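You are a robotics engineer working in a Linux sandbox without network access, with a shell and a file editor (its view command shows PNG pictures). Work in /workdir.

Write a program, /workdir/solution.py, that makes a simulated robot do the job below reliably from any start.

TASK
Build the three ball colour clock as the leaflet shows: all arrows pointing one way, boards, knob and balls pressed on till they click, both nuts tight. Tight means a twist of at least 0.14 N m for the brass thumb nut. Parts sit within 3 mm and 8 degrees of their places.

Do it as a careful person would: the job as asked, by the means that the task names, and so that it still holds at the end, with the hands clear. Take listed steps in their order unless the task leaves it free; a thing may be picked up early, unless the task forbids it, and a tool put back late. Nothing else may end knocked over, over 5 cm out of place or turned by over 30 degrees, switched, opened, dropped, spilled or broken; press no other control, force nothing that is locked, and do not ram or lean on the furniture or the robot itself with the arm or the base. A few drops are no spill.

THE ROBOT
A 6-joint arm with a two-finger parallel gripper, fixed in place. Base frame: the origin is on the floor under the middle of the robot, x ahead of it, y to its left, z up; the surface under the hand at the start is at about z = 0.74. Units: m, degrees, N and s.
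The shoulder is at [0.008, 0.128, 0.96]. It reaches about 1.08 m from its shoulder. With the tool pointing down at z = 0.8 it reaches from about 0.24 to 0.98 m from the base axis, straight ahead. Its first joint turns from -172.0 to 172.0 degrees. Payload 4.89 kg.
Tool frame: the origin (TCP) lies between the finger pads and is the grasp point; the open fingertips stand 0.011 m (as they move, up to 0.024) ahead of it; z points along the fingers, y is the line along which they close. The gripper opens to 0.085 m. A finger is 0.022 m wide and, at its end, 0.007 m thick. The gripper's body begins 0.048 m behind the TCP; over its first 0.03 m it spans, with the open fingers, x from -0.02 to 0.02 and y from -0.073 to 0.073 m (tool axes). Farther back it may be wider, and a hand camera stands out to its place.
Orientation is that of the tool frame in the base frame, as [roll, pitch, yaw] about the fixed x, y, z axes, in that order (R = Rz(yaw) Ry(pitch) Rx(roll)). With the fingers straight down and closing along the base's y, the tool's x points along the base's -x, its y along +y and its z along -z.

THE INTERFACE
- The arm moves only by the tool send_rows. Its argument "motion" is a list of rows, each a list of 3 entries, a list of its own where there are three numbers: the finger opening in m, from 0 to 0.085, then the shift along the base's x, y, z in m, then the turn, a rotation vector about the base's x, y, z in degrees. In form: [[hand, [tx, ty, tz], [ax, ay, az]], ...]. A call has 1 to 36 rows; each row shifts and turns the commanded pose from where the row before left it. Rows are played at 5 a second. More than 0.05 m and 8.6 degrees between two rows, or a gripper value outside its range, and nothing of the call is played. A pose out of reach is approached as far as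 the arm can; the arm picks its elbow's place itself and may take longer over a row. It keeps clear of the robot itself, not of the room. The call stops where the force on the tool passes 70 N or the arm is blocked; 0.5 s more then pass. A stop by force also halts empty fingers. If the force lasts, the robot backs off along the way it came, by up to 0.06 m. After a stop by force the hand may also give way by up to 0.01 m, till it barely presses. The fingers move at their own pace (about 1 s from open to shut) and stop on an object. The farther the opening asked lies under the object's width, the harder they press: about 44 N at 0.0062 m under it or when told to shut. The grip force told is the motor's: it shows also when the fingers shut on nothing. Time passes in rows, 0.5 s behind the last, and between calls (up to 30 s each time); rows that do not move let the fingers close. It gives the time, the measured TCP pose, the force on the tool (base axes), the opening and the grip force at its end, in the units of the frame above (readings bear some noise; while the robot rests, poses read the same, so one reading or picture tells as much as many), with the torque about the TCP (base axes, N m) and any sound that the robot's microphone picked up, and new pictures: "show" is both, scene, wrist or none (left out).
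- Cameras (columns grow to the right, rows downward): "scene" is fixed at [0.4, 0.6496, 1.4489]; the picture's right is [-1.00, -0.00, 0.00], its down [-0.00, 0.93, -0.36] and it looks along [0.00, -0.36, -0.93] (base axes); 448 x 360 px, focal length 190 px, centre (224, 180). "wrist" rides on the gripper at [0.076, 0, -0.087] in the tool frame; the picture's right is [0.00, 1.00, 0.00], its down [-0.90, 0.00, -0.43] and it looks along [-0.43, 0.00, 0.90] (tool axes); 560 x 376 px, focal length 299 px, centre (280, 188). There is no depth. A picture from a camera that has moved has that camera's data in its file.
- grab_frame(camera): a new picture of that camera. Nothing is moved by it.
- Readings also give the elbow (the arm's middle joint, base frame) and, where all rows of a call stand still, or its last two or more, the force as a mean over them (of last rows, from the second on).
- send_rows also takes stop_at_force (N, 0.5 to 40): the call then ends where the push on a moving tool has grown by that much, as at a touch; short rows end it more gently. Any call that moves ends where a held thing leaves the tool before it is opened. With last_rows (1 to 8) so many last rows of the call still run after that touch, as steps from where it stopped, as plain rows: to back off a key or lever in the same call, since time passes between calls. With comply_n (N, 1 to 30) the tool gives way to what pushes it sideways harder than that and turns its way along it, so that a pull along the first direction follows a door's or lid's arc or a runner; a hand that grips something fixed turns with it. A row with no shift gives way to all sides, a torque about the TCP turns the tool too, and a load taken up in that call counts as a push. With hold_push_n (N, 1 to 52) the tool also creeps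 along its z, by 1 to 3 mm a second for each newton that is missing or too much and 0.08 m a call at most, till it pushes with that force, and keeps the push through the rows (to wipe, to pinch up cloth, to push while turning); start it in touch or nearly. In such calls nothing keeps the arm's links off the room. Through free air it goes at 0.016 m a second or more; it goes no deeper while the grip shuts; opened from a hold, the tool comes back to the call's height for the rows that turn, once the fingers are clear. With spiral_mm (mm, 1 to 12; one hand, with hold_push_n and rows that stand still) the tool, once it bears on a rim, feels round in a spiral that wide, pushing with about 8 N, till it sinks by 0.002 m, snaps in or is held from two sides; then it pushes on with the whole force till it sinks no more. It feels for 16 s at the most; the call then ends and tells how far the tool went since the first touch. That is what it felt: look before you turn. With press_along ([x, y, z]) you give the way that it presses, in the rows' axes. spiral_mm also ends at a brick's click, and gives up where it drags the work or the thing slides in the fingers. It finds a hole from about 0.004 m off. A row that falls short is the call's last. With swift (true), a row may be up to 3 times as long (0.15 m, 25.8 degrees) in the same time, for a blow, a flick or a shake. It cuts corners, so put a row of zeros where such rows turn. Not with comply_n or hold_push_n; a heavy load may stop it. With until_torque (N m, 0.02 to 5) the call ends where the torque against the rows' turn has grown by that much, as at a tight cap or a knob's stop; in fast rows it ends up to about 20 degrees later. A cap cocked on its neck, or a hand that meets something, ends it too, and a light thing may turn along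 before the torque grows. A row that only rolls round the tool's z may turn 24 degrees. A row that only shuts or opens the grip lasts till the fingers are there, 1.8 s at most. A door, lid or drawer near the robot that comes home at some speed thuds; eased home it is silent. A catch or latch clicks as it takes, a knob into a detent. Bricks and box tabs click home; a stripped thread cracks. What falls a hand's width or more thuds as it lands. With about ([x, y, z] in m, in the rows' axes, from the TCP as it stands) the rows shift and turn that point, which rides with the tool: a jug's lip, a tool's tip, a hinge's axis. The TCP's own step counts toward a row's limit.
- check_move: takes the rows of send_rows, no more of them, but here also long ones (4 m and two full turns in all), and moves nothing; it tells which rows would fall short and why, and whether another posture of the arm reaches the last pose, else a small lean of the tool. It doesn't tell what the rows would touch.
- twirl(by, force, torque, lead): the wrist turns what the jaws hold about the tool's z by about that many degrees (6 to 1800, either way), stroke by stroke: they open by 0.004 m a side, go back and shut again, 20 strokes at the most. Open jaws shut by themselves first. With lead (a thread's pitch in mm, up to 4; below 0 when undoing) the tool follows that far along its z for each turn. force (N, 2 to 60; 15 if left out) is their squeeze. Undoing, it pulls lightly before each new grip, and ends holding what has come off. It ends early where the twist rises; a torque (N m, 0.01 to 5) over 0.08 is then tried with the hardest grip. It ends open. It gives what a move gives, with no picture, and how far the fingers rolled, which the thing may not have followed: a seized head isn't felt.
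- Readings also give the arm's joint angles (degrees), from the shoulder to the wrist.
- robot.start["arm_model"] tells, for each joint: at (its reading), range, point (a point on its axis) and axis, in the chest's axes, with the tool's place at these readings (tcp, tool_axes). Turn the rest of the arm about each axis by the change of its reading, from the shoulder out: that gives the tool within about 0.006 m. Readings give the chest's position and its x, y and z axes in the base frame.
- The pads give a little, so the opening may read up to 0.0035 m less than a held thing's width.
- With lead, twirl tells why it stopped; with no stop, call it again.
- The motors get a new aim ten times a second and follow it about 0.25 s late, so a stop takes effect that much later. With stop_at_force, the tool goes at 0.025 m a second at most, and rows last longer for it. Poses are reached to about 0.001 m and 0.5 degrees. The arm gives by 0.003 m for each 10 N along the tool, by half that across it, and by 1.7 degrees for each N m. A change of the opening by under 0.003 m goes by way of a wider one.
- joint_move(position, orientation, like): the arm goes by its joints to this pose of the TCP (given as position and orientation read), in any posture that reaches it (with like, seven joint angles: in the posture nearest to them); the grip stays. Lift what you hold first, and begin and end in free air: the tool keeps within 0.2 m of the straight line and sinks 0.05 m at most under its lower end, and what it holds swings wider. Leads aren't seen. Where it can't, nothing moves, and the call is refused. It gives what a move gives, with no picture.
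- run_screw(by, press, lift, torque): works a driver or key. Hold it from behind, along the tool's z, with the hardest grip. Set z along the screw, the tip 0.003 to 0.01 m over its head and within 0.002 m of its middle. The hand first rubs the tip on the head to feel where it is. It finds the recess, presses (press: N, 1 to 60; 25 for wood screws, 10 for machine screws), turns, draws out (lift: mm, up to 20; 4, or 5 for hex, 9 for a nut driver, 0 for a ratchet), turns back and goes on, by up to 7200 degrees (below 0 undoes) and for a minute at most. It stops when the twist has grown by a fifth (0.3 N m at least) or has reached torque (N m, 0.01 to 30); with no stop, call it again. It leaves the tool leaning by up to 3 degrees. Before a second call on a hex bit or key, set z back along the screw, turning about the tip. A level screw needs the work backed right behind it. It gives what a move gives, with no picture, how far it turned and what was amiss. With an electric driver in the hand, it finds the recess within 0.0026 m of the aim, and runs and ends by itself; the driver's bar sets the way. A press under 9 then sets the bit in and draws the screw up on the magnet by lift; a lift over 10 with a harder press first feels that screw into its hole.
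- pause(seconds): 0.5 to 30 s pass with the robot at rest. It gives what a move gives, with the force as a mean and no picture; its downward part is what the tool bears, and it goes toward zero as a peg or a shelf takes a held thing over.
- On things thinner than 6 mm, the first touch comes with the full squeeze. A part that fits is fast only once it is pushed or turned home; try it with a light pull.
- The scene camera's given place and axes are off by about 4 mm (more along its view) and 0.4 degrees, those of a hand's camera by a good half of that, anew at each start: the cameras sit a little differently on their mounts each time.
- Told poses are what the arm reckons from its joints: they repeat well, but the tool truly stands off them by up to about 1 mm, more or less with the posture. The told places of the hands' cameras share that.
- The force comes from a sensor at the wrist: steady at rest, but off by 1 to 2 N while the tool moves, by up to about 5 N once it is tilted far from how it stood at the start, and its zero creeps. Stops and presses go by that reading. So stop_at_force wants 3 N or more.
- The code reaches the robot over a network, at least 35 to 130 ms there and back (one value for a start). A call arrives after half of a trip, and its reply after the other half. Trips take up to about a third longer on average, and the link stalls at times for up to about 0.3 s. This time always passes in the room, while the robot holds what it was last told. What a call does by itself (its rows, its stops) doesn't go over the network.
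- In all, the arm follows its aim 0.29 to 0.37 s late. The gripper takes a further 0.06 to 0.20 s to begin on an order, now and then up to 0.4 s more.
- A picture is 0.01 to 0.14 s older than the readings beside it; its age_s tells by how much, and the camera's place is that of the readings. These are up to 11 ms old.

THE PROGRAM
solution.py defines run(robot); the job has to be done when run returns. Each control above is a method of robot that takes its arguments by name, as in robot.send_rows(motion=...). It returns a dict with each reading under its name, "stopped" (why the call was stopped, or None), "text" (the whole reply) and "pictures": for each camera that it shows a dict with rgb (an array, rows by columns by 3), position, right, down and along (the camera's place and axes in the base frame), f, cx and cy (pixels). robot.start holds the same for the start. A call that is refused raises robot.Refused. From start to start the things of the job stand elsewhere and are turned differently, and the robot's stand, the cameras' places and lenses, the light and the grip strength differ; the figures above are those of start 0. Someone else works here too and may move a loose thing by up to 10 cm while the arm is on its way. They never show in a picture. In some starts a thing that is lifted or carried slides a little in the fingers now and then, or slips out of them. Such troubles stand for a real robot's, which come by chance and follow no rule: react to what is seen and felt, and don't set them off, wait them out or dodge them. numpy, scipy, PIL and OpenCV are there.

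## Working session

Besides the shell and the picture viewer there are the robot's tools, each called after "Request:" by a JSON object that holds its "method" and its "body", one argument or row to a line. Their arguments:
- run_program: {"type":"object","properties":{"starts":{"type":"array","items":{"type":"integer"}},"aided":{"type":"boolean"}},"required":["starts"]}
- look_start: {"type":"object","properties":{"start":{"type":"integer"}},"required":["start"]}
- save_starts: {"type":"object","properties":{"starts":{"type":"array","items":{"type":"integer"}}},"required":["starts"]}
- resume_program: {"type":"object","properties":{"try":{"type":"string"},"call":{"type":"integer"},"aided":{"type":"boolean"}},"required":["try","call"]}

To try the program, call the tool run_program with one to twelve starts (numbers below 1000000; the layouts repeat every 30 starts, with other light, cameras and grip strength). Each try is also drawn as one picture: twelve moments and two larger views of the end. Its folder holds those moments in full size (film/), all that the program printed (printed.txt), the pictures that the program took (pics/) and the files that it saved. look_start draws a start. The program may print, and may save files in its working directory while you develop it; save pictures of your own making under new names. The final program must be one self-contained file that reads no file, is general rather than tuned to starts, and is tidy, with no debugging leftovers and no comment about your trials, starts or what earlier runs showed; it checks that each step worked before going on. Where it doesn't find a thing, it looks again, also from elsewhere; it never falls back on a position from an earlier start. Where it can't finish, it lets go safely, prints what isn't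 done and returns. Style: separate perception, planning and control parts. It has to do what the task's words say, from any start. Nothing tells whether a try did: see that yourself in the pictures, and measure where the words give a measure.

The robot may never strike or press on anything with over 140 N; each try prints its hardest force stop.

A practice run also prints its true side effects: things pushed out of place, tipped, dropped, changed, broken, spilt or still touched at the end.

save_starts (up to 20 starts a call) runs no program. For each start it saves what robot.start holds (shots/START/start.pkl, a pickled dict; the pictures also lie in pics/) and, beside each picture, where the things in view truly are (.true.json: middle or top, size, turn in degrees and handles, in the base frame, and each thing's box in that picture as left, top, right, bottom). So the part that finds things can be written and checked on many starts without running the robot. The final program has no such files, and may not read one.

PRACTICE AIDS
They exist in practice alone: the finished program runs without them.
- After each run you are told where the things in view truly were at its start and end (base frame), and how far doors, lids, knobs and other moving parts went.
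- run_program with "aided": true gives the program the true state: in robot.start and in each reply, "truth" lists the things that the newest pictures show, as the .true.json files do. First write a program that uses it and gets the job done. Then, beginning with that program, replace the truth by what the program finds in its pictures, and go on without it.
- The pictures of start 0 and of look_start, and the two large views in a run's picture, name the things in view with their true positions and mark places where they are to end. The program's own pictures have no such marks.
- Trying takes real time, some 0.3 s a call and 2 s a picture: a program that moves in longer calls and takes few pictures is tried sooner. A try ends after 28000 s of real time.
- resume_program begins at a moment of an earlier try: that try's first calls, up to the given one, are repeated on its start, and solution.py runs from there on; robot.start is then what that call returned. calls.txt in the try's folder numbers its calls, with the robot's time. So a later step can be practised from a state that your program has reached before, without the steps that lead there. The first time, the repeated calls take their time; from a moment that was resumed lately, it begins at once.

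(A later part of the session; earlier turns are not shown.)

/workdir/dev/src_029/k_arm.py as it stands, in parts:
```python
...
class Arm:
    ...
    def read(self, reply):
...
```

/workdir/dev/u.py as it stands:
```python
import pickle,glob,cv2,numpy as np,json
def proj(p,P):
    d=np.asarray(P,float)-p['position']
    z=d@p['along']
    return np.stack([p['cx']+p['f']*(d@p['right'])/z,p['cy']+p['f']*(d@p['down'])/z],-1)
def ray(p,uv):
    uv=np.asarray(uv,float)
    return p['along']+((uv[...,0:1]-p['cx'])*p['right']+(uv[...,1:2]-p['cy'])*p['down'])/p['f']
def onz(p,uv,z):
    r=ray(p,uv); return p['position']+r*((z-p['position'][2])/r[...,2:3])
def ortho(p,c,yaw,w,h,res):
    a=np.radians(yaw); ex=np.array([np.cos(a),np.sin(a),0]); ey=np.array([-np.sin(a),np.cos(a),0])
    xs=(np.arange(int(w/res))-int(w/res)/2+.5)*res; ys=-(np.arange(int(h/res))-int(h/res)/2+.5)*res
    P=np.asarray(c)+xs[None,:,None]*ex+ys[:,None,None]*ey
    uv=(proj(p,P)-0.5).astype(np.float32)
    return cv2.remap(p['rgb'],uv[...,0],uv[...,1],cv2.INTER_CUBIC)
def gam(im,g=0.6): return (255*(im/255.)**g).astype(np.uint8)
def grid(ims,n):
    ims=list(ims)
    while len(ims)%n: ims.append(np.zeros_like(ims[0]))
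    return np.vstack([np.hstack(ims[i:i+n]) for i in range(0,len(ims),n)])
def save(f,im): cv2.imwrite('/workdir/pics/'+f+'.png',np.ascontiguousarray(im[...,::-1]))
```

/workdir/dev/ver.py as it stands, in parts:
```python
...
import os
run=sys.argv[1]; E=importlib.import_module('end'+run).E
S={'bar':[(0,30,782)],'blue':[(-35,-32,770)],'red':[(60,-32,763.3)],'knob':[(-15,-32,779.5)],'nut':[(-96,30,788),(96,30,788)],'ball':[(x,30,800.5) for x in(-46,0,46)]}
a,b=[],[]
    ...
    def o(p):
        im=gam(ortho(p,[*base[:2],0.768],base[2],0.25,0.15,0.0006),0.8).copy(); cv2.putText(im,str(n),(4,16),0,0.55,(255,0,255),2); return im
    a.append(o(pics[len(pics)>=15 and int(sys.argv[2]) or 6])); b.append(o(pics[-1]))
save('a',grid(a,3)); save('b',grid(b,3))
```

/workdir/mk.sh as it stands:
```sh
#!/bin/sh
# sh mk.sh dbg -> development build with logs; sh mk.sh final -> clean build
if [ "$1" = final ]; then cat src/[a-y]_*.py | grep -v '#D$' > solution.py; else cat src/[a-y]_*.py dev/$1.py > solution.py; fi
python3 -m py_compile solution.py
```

View /workdir/pics/a.png

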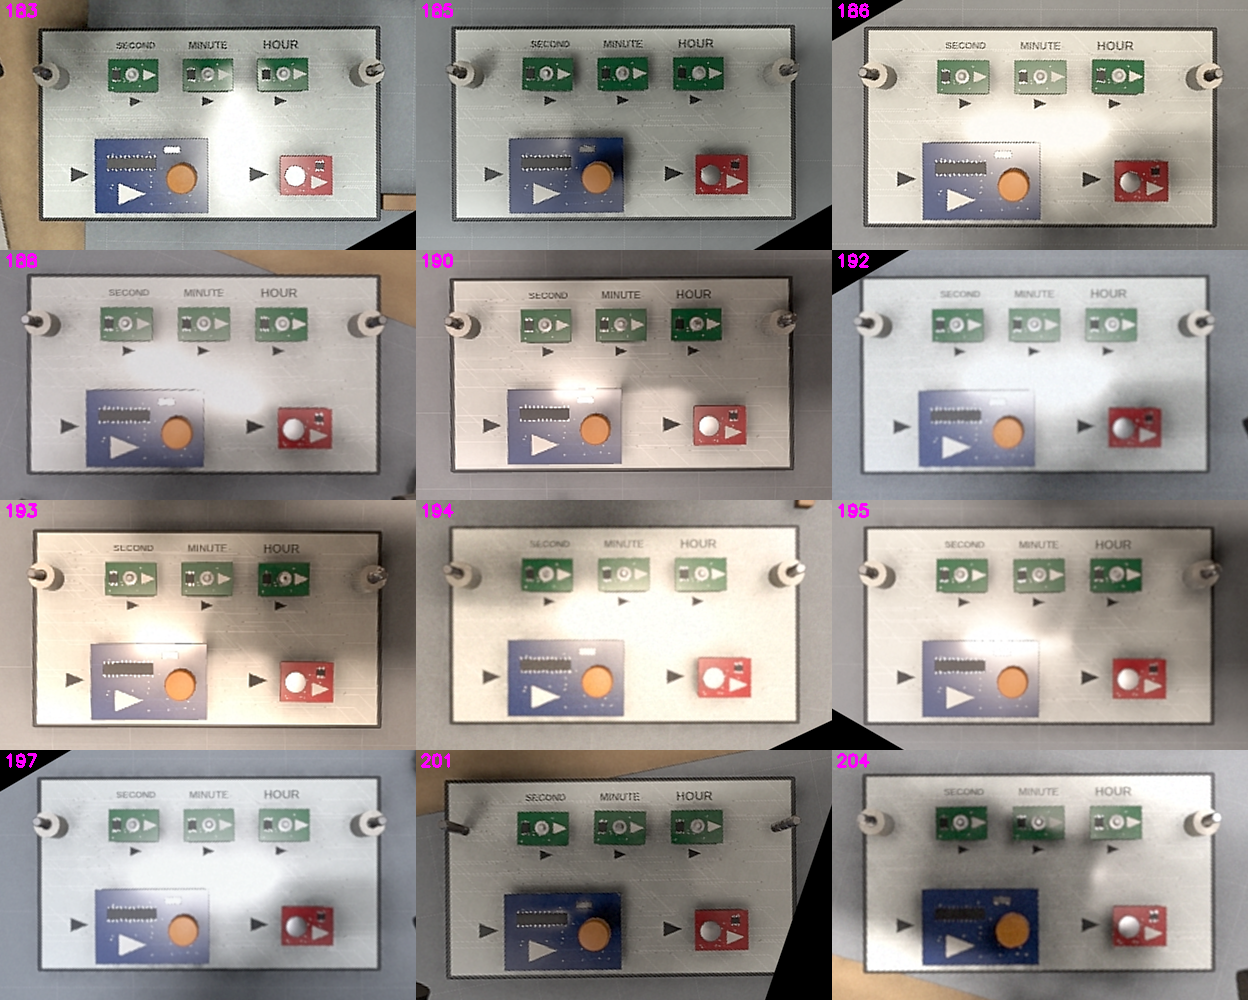

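View /workdir/pics/b.png

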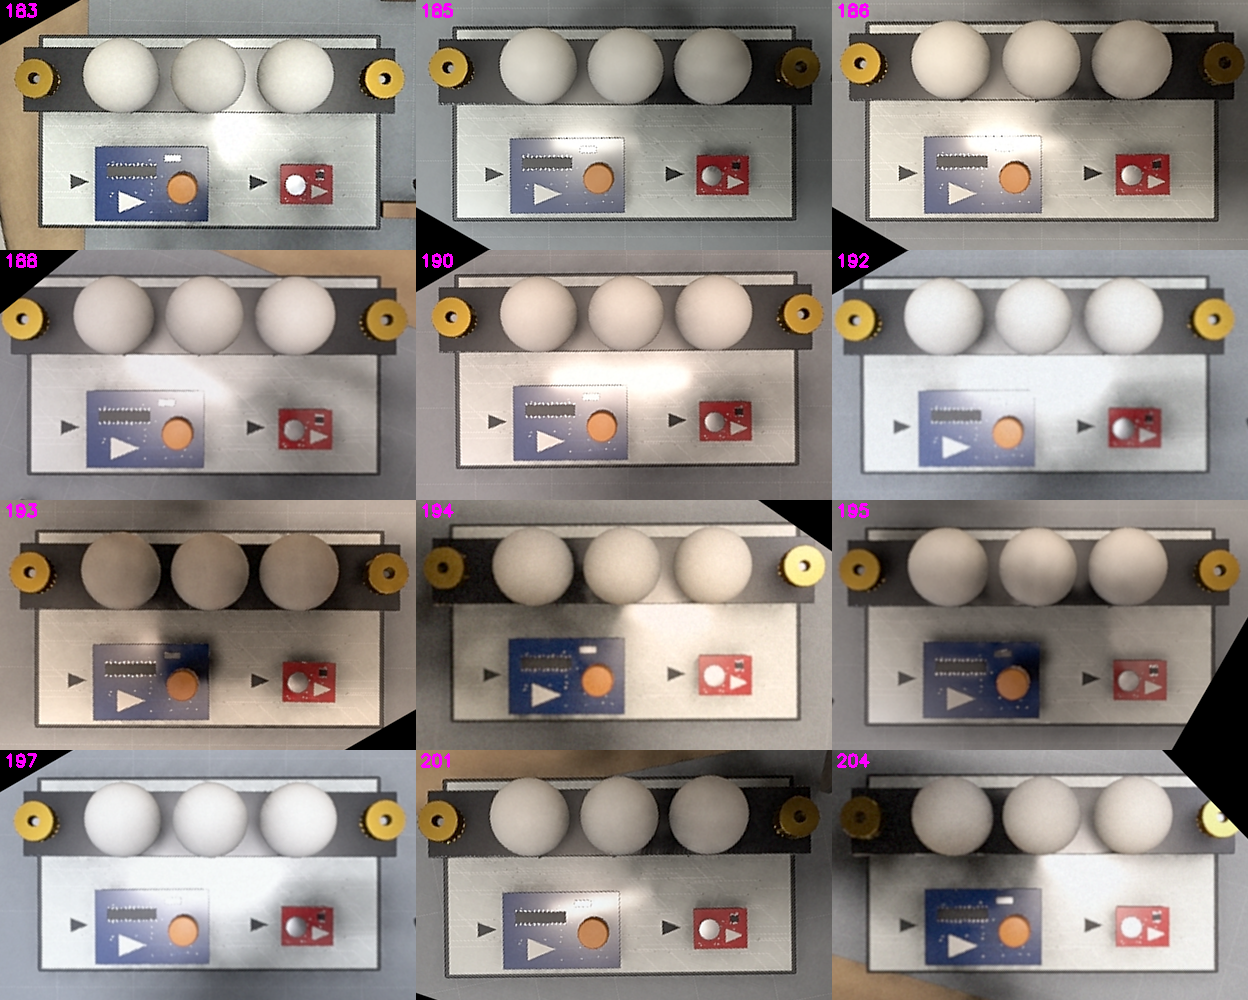

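```bash
cd /workdir/dev; export OMP_NUM_THREADS=1; rm -f ../pics/a.png ../pics/b.png; python3 - <<'E'
import re
s=open('ver.py').read().replace("run=sys.argv[1]; E=importlib.import_module('end'+run).E","run='030'; E={k:v for k,v in importlib.import_module('end030').E.items() if k==201}")
s=s.replace("a.append(o(pics[len(pics)>=15 and int(sys.argv[2]) or 6])); b.append(o(pics[-1]))","a+=[o(pics[i]) for i in (9,10,11)]; b.append(o(pics[-1]))")
exec(s)
E
sed -n '/^_run=run/,$p' drop.py | tail -32; diff dbg.py drop.py | head -50
```

```text
201 worst offset mm 1.2 worst turn 1 overviews 17
    global LOG, print
    LOG=open('log.txt','w'); rec=Rec(robot); t0=time.process_time(); import builtins
    def print(*a,**k):
        builtins.print(*a,**k)
        if 'file' not in k: builtins.print('>>>',*a,file=LOG)
    try: _run(rec)
    except Exception:
        import traceback; print(traceback.format_exc()[-900:])
    finally:
        pickle.dump(STATES,open('states.pkl','wb')); pickle.dump(rec.log,open('log.pkl','wb')); print('cpu',round(time.process_time()-t0),'calls',rec.calls); LOG.close()
DROPS={}
_aim=Hands.aim
def aim(self, step):
    arm,b=self.arm,self.bench
    if not DROPS:
        rng=DROPS['rng']=np.random.default_rng(int(abs(b.base.p[0])*1e5))
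        names=[s.name for s in LEAFLET]
        for group in (names[9:11],names[9:11],names[11:],names[5:8],names[5:8],names[:5]+['bar']):
            k=str(rng.choice(group)); DROPS[k]=DROPS.get(k,0)+1
        log('DROPS',DROPS)
    if DROPS.get(step.name):
        DROPS[step.name]-=1; rng=DROPS['rng']
        way=b.seat(step).p-arm.part().pose.p; way[2]=0; s=rng.uniform(0.1,1.0)
        pose=arm.pose.shifted(way*s); pose=pose.shifted((0.064-self.ways.height(pose,arm.width,arm.held))*Z)
        try:
            self.go(pose.shifted(-0.03*unit(way)))
        except Trouble: return _aim(self,step)
        log('  DROP at base',b.base.local(arm.part().middle)*1000)
        d=[float(x) for x in 0.012*unit(way)]; w=min(0.085,arm.width+0.008)
        arm.call('send_rows',motion=[[w,d,[0,0,3]]]*3+[[0.0,[0,0,0],[0,0,0]]]*2)
    return _aim(self, step)
Hands.aim=aim
40a41,62
> DROPS={}
> _aim=Hands.aim
> def aim(self, step):
>     arm,b=self.arm,self.bench
>     if not DROPS:
>         rng=DROPS['rng']=np.random.default_rng(int(abs(b.base.p[0])*1e5))
>         names=[s.name for s in LEAFLET]
>         for group in (names[9:11],names[9:11],names[11:],names[5:8],names[5:8],names[:5]+['bar']):
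>             k=str(rng.choice(group)); DROPS[k]=DROPS.get(k,0)+1
>         log('DROPS',DROPS)
>     if DROPS.get(step.name):
>         DROPS[step.name]-=1; rng=DROPS['rng']
>         way=b.seat(step).p-arm.part().pose.p; way[2]=0; s=rng.uniform(0.1,1.0)
>         pose=arm.pose.shifted(way*s); pose=pose.shifted((0.064-self.ways.height(pose,arm.width,arm.held))*Z)
>         try:
>             self.go(pose.shifted(-0.03*unit(way)))
>         except Trouble: return _aim(self,step)
>         log('  DROP at base',b.base.local(arm.part().middle)*1000)
>         d=[float(x) for x in 0.012*unit(way)]; w=min(0.085,arm.width+0.008)
>         arm.call('send_rows',motion=[[w,d,[0,0,3]]]*3+[[0.0,[0,0,0],[0,0,0]]]*2)
>     return _aim(self, step)
> Hands.aim=aim
```

View /workdir/pics/a.png

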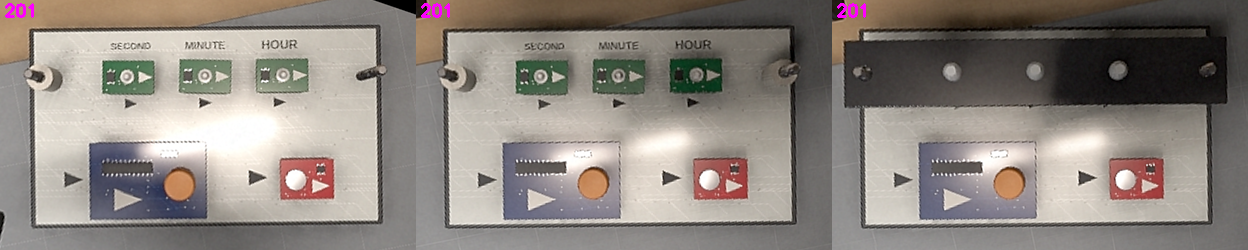

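View /workdir/runs/030_start183/film.png

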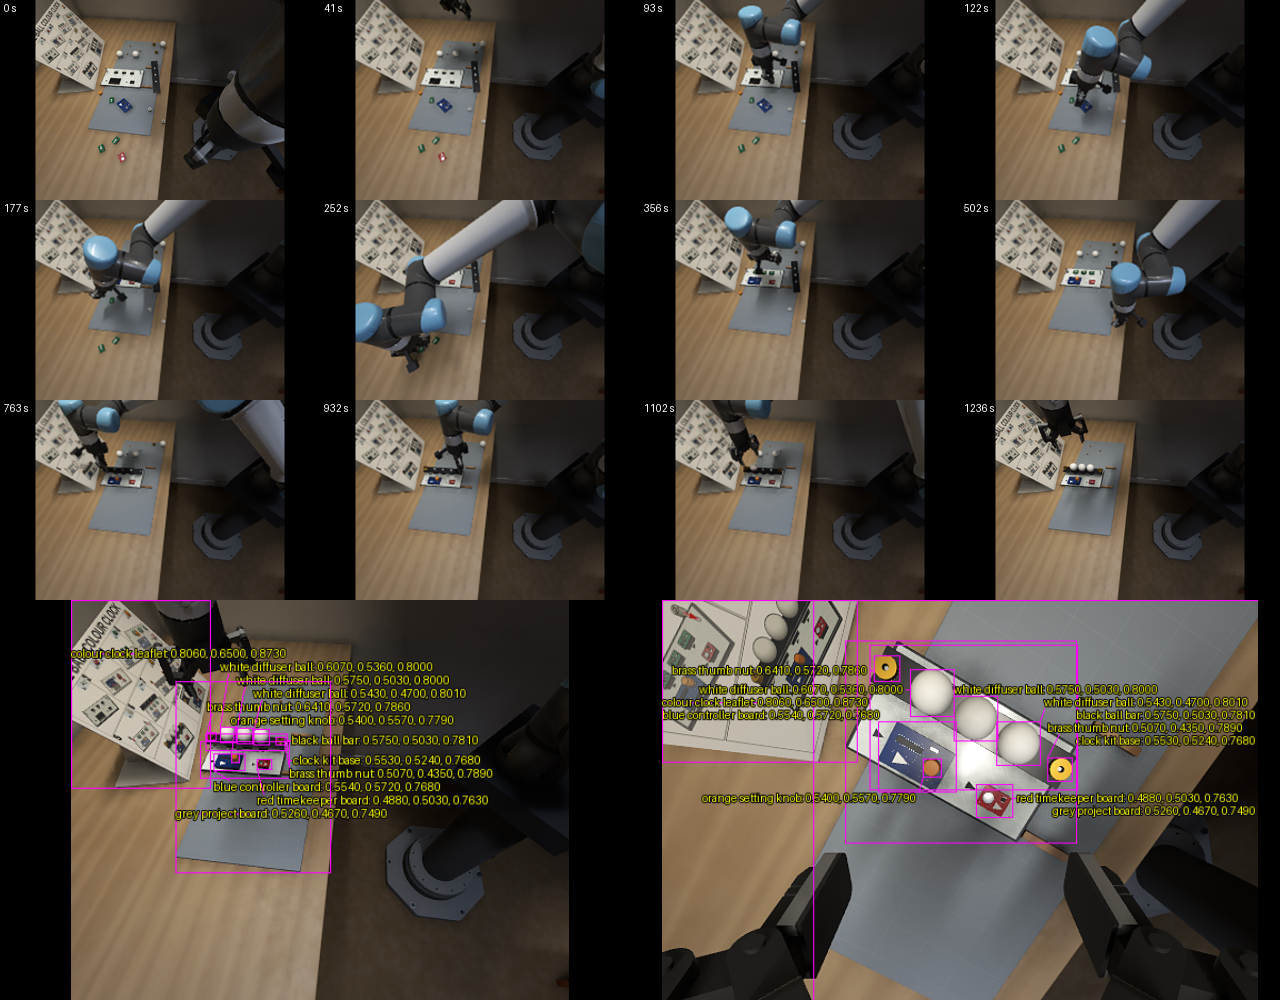

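```bash
cd /workdir; sed -i 's/^    if DROPS.get(step.name):/    if DROPS.get(step.name) and "truth" in arm.robot.start:/' dev/drop.py; grep -n 'if DROPS.get' dev/drop.py; sh mk.sh drop
```

```text
51:    if DROPS.get(step.name) and "truth" in arm.robot.start:
```

Request:
{"method": "run_program", "body": {
  "starts": [156,165,166],
  "aided": true
}}

```text
start 156: the program ran to its end; ended at 2790 s after 1157 calls; force stops 0; side effects: clock ball1 on the floor; picture: runs/031_start156/film.png
truly, at the start (base frame, m): clock kit base middle [0.526, 0.608, 0.769], turned -45.0 degrees; black ball bar middle [0.433, 0.515, 0.765], turned -45.0 degrees; cream spacer middle [0.425, 0.388, 0.749], turned 165.0 degrees; cream spacer middle [0.367, 0.446, 0.749], turned 37.0 degrees; blue controller board middle [0.369, 0.774, 0.76], turned -39.0 degrees; brass thumb nut middle [0.564, 0.344, 0.755], turned -45.0 degrees; white diffuser ball middle [0.518, 0.302, 0.76], turned 155.0 degrees; white diffuser ball middle [0.464, 0.348, 0.76], turned -129.0 degrees; white diffuser ball middle [0.652, 0.506, 0.768], turned -144.0 degrees; grey project board middle [0.491, 0.573, 0.749], turned -45.0 degrees
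truly, at the end (base frame, m): clock kit base middle [0.526, 0.609, 0.769], turned -45.0 degrees; black ball bar middle [0.547, 0.63, 0.782], turned 135.0 degrees; cream spacer middle [0.479, 0.698, 0.767], turned -83.0 degrees; blue controller board middle [0.479, 0.611, 0.77], turned -45.0 degrees; brass thumb nut middle [0.479, 0.698, 0.788], turned -73.0 degrees
knob: the part slipped out of the fingers
right spacer: the part slipped out of the fingers
bar: the part slipped out of the fingers
left nut: the part slipped out of the fingers
right nut: the part slipped out of the fingers
left ball: the part slipped out of the fingers
right ball: no ball is to be found
right ball: no ball is to be found
right ball: no ball is to be found
right ball: no ball is to be found
right ball: no ball is to be found
right ball: no ball is to be found
right ball: no ball is to be found
right ball: no ball is to be found
Not done: right ball
cpu 425 calls 1157

start 165: the program ran to its end; ended at 2114 s after 857 calls; force stops 0; side effects: none; picture: runs/031_start165/film.png
truly, at the start (base frame, m): clock kit base middle [0.455, 0.679, 0.769], turned -45.0 degrees; black ball bar middle [0.362, 0.585, 0.765], turned -45.0 degrees; blue controller board middle [0.27, 0.731, 0.76], turned 0.0 degrees; red timekeeper board middle [0.083, 0.763, 0.746], turned -140.0 degrees; green lamp board middle [0.525, 0.536, 0.755], turned 170.0 degrees; green lamp board middle [0.182, 0.934, 0.747], turned -118.0 degrees; green lamp board middle [0.373, 0.943, 0.747], turned 30.0 degrees; orange setting knob middle [0.322, 0.482, 0.747], turned -9.0 degrees; brass thumb nut middle [0.571, 0.375, 0.755], turned 179.0 degrees; brass thumb nut middle [0.461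, 0.458, 0.755], turned 8.0 degrees; white diffuser ball middle [0.779, 0.493, 0.76], turned 102.0 degrees; white diffuser ball middle [0.457, 0.338, 0.76], turned -167.0 degrees; white diffuser ball middle [0.619, 0.535, 0.768], turned 40.0 degrees
truly, at the end (base frame, m): clock kit base middle [0.455, 0.679, 0.769], turned -45.0 degrees; black ball bar middle [0.477, 0.7, 0.782], turned 135.0 degrees; blue controller board middle [0.408, 0.681, 0.77], turned -45.0 degrees; red timekeeper board middle [0.475, 0.614, 0.763], turned -45.0 degrees; orange setting knob middle [0.422, 0.667, 0.78], turned -81.0 degrees; brass thumb nut middle [0.409, 0.768, 0.788], turned 38.0 degrees; brass thumb nut middle [0.545, 0.632, 0.788], turned 3.0 degrees; white diffuser ball middle [0.444, 0.733, 0.801], turned -68.0 degrees; white diffuser ball middle [0.477, 0.7, 0.801], turned -33.0 degrees; white diffuser ball middle [0.509, 0.667, 0.801], turned 130.0 degrees; colour clock leaflet middle [0.643, 0.832, 0.873], turned -44.0 degrees; grey project board middle [0.42, 0.644, 0.749], turned -45.0 degrees
left green board: the part slipped out of the fingers
right spacer: the part slipped out of the fingers
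right spacer: the part slipped out of the fingers
left nut: the part slipped out of the fingers
left nut: the part slipped out of the fingers
right ball: the part slipped out of the fingers
The clock is built.
cpu 209 calls 857

start 166: the program ran to its end; ended at 3394 s after 1360 calls; force stops 0; side effects: none; picture: runs/031_start166/film.png
truly, at the start (base frame, m): clock kit base middle [0.526, 0.467, 0.769], turned -45.0 degrees; black ball bar middle [0.303, 0.44, 0.76], turned -19.0 degrees; cream spacer middle [0.369, 0.305, 0.749], turned -140.0 degrees; blue controller board middle [0.395, 0.835, 0.752], turned -71.0 degrees; green lamp board middle [0.433, 0.697, 0.753], turned -119.0 degrees; green lamp board middle [0.533, 0.611, 0.747], turned -69.0 degrees; brass thumb nut middle [0.454, 0.25, 0.751], turned 137.0 degrees; brass thumb nut middle [0.626, 0.521, 0.747], turned 125.0 degrees; white diffuser ball middle [0.617, 0.344, 0.768], turned 95.0 degrees; white diffuser ball middle [0.569, 0.165, 0.768], turned 81.0 degrees; white diffuser ball middle [0.888, 0.217, 0.76], turned -10.0 degrees; grey project board middle [0.491, 0.431, 0.749], turned -45.0 degrees; colour clock leaflet middle [0.7, 0.693, 0.873], turned -50.0 degrees
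truly, at the end (base frame, m): clock kit base middle [0.526, 0.467, 0.769], turned -45.0 degrees; black ball bar middle [0.547, 0.487, 0.782], turned 135.0 degrees; blue controller board middle [0.479, 0.469, 0.77], turned -45.0 degrees; red timekeeper board middle [0.546, 0.402, 0.763], turned -45.0 degrees; orange setting knob middle [0.493, 0.455, 0.78], turned -57.0 degrees; brass thumb nut middle [0.615, 0.42, 0.788], turned 40.0 degrees; brass thumb nut middle [0.479, 0.556, 0.788], turned 100.0 degrees; white diffuser ball middle [0.579, 0.455, 0.801], turned -142.0 degrees; white diffuser ball middle [0.514, 0.52, 0.801], turned -99.0 degrees; white diffuser ball middle [0.547, 0.487, 0.801], turned -128.0 degrees; grey project board middle [0.491, 0.431, 0.749], turned -45.0 degrees; colour clock leaflet middle [0.7, 0.693, 0.873], turned -50.0 degrees
blue board: the part is no longer there
knob: the part slipped out of the fingers
left spacer: the part slipped out of the fingers
bar: the part slipped out of the fingers
bar: the part slipped out of the fingers
left nut: the part slipped out of the fingers
left nut: the part slipped out of the fingers
middle ball: the part slipped out of the fingers
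middle ball: the part doesn't go on
middle ball: the part doesn't go on
right ball: the part doesn't go on
right ball: the part slipped out of the fingers
right ball: the part doesn't go on
The clock is built.
cpu 524 calls 1360
```

```bash
cd /workdir; cp dev/sol_030.py solution.py; for s in 156 165 166; do echo == $s; grep -E "DROP|>>>|on bar" runs/031_start$s/log.txt | sed 's/np.float64//g' | cut -c1-230; done
```

```text
== 156
DROPS {'rng': Generator(PCG64) at 0x7FB52947DFC0, 'right nut': 1, 'left nut': 1, 'left ball': 1, 'right spacer': 1, 'knob': 1, 'bar': 1}
  DROP at base [-35.03 -75.31  64.24]
>>> knob: the part slipped out of the fingers
  DROP at base [ 58.87 -72.83  65.75]
>>> right spacer: the part slipped out of the fingers
  DROP at base [  0.61 -21.96  67.18]
>>> bar: the part slipped out of the fingers
  DROP at base [-148.3  -140.12   64.72]
>>> left nut: the part slipped out of the fingers
  DROP at base [-73.72 -87.31  63.72]
>>> right nut: the part slipped out of the fingers
  DROP at base [ 32.47 -78.94  76.01]
>>> left ball: the part slipped out of the fingers
>>> right ball: no ball is to be found
>>> right ball: no ball is to be found
>>> right ball: no ball is to be found
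>>> right ball: no ball is to be found
>>> right ball: no ball is to be found
>>> right ball: no ball is to be found
>>> right ball: no ball is to be found
>>> right ball: no ball is to be found
>>> Not done: right ball
>>> cpu 425 calls 1157
== 165
DROPS {'rng': Generator(PCG64) at 0x7F0D91A99C40, 'left nut': 2, 'right ball': 1, 'right spacer': 2, 'left green board': 1}
  DROP at base [-9.65 14.45 62.78]
>>> left green board: the part slipped out of the fingers
  DROP at base [ -82.57 -167.18   65.71]
>>> right spacer: the part slipped out of the fingers
  DROP at base [ -54.05 -136.57   65.44]
>>> right spacer: the part slipped out of the fingers
  DROP at base [ 230.58 -105.52   63.89]
>>> left nut: the part slipped out of the fingers
  DROP at base [ 80.3  -96.05  63.24]
>>> left nut: the part slipped out of the fingers
  DROP at base [17.47 43.11 83.98]
>>> right ball: the part slipped out of the fingers
>>> The clock is built.
>>> cpu 209 calls 857
== 166
DROPS {'rng': Generator(PCG64) at 0x7F4D9CC2D9A0, 'left nut': 2, 'middle ball': 1, 'knob': 1, 'left spacer': 1, 'bar': 1}
>>> blue board: the part is no longer there
  DROP at base [-222.72  -65.43   63.85]
>>> knob: the part slipped out of the fingers
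  DROP at base [-141.76   41.17   65.89]
>>> left spacer: the part slipped out of the fingers
  DROP at base [-76.35 -87.1   75.87]
>>> bar: the part slipped out of the fingers
>>> bar: the part slipped out of the fingers
  DROP at base [-59.37  53.24  64.05]
>>> left nut: the part slipped out of the fingers
  DROP at base [-130.36  -81.07   63.11]
>>> left nut: the part slipped out of the fingers
  DROP at base [109.14  -7.24  76.04]
>>> middle ball: the part slipped out of the fingers
>>> middle ball: the part doesn't go on
>>> middle ball: the part doesn't go on
>>> right ball: the part doesn't go on
>>> right ball: the part slipped out of the fingers
>>> right ball: the part doesn't go on
>>> The clock is built.
>>> cpu 524 calls 1360
```

```bash
cd /workdir; cmp solution.py dev/sol_030.py && echo "final build in place"
```

```text
final build in place
```

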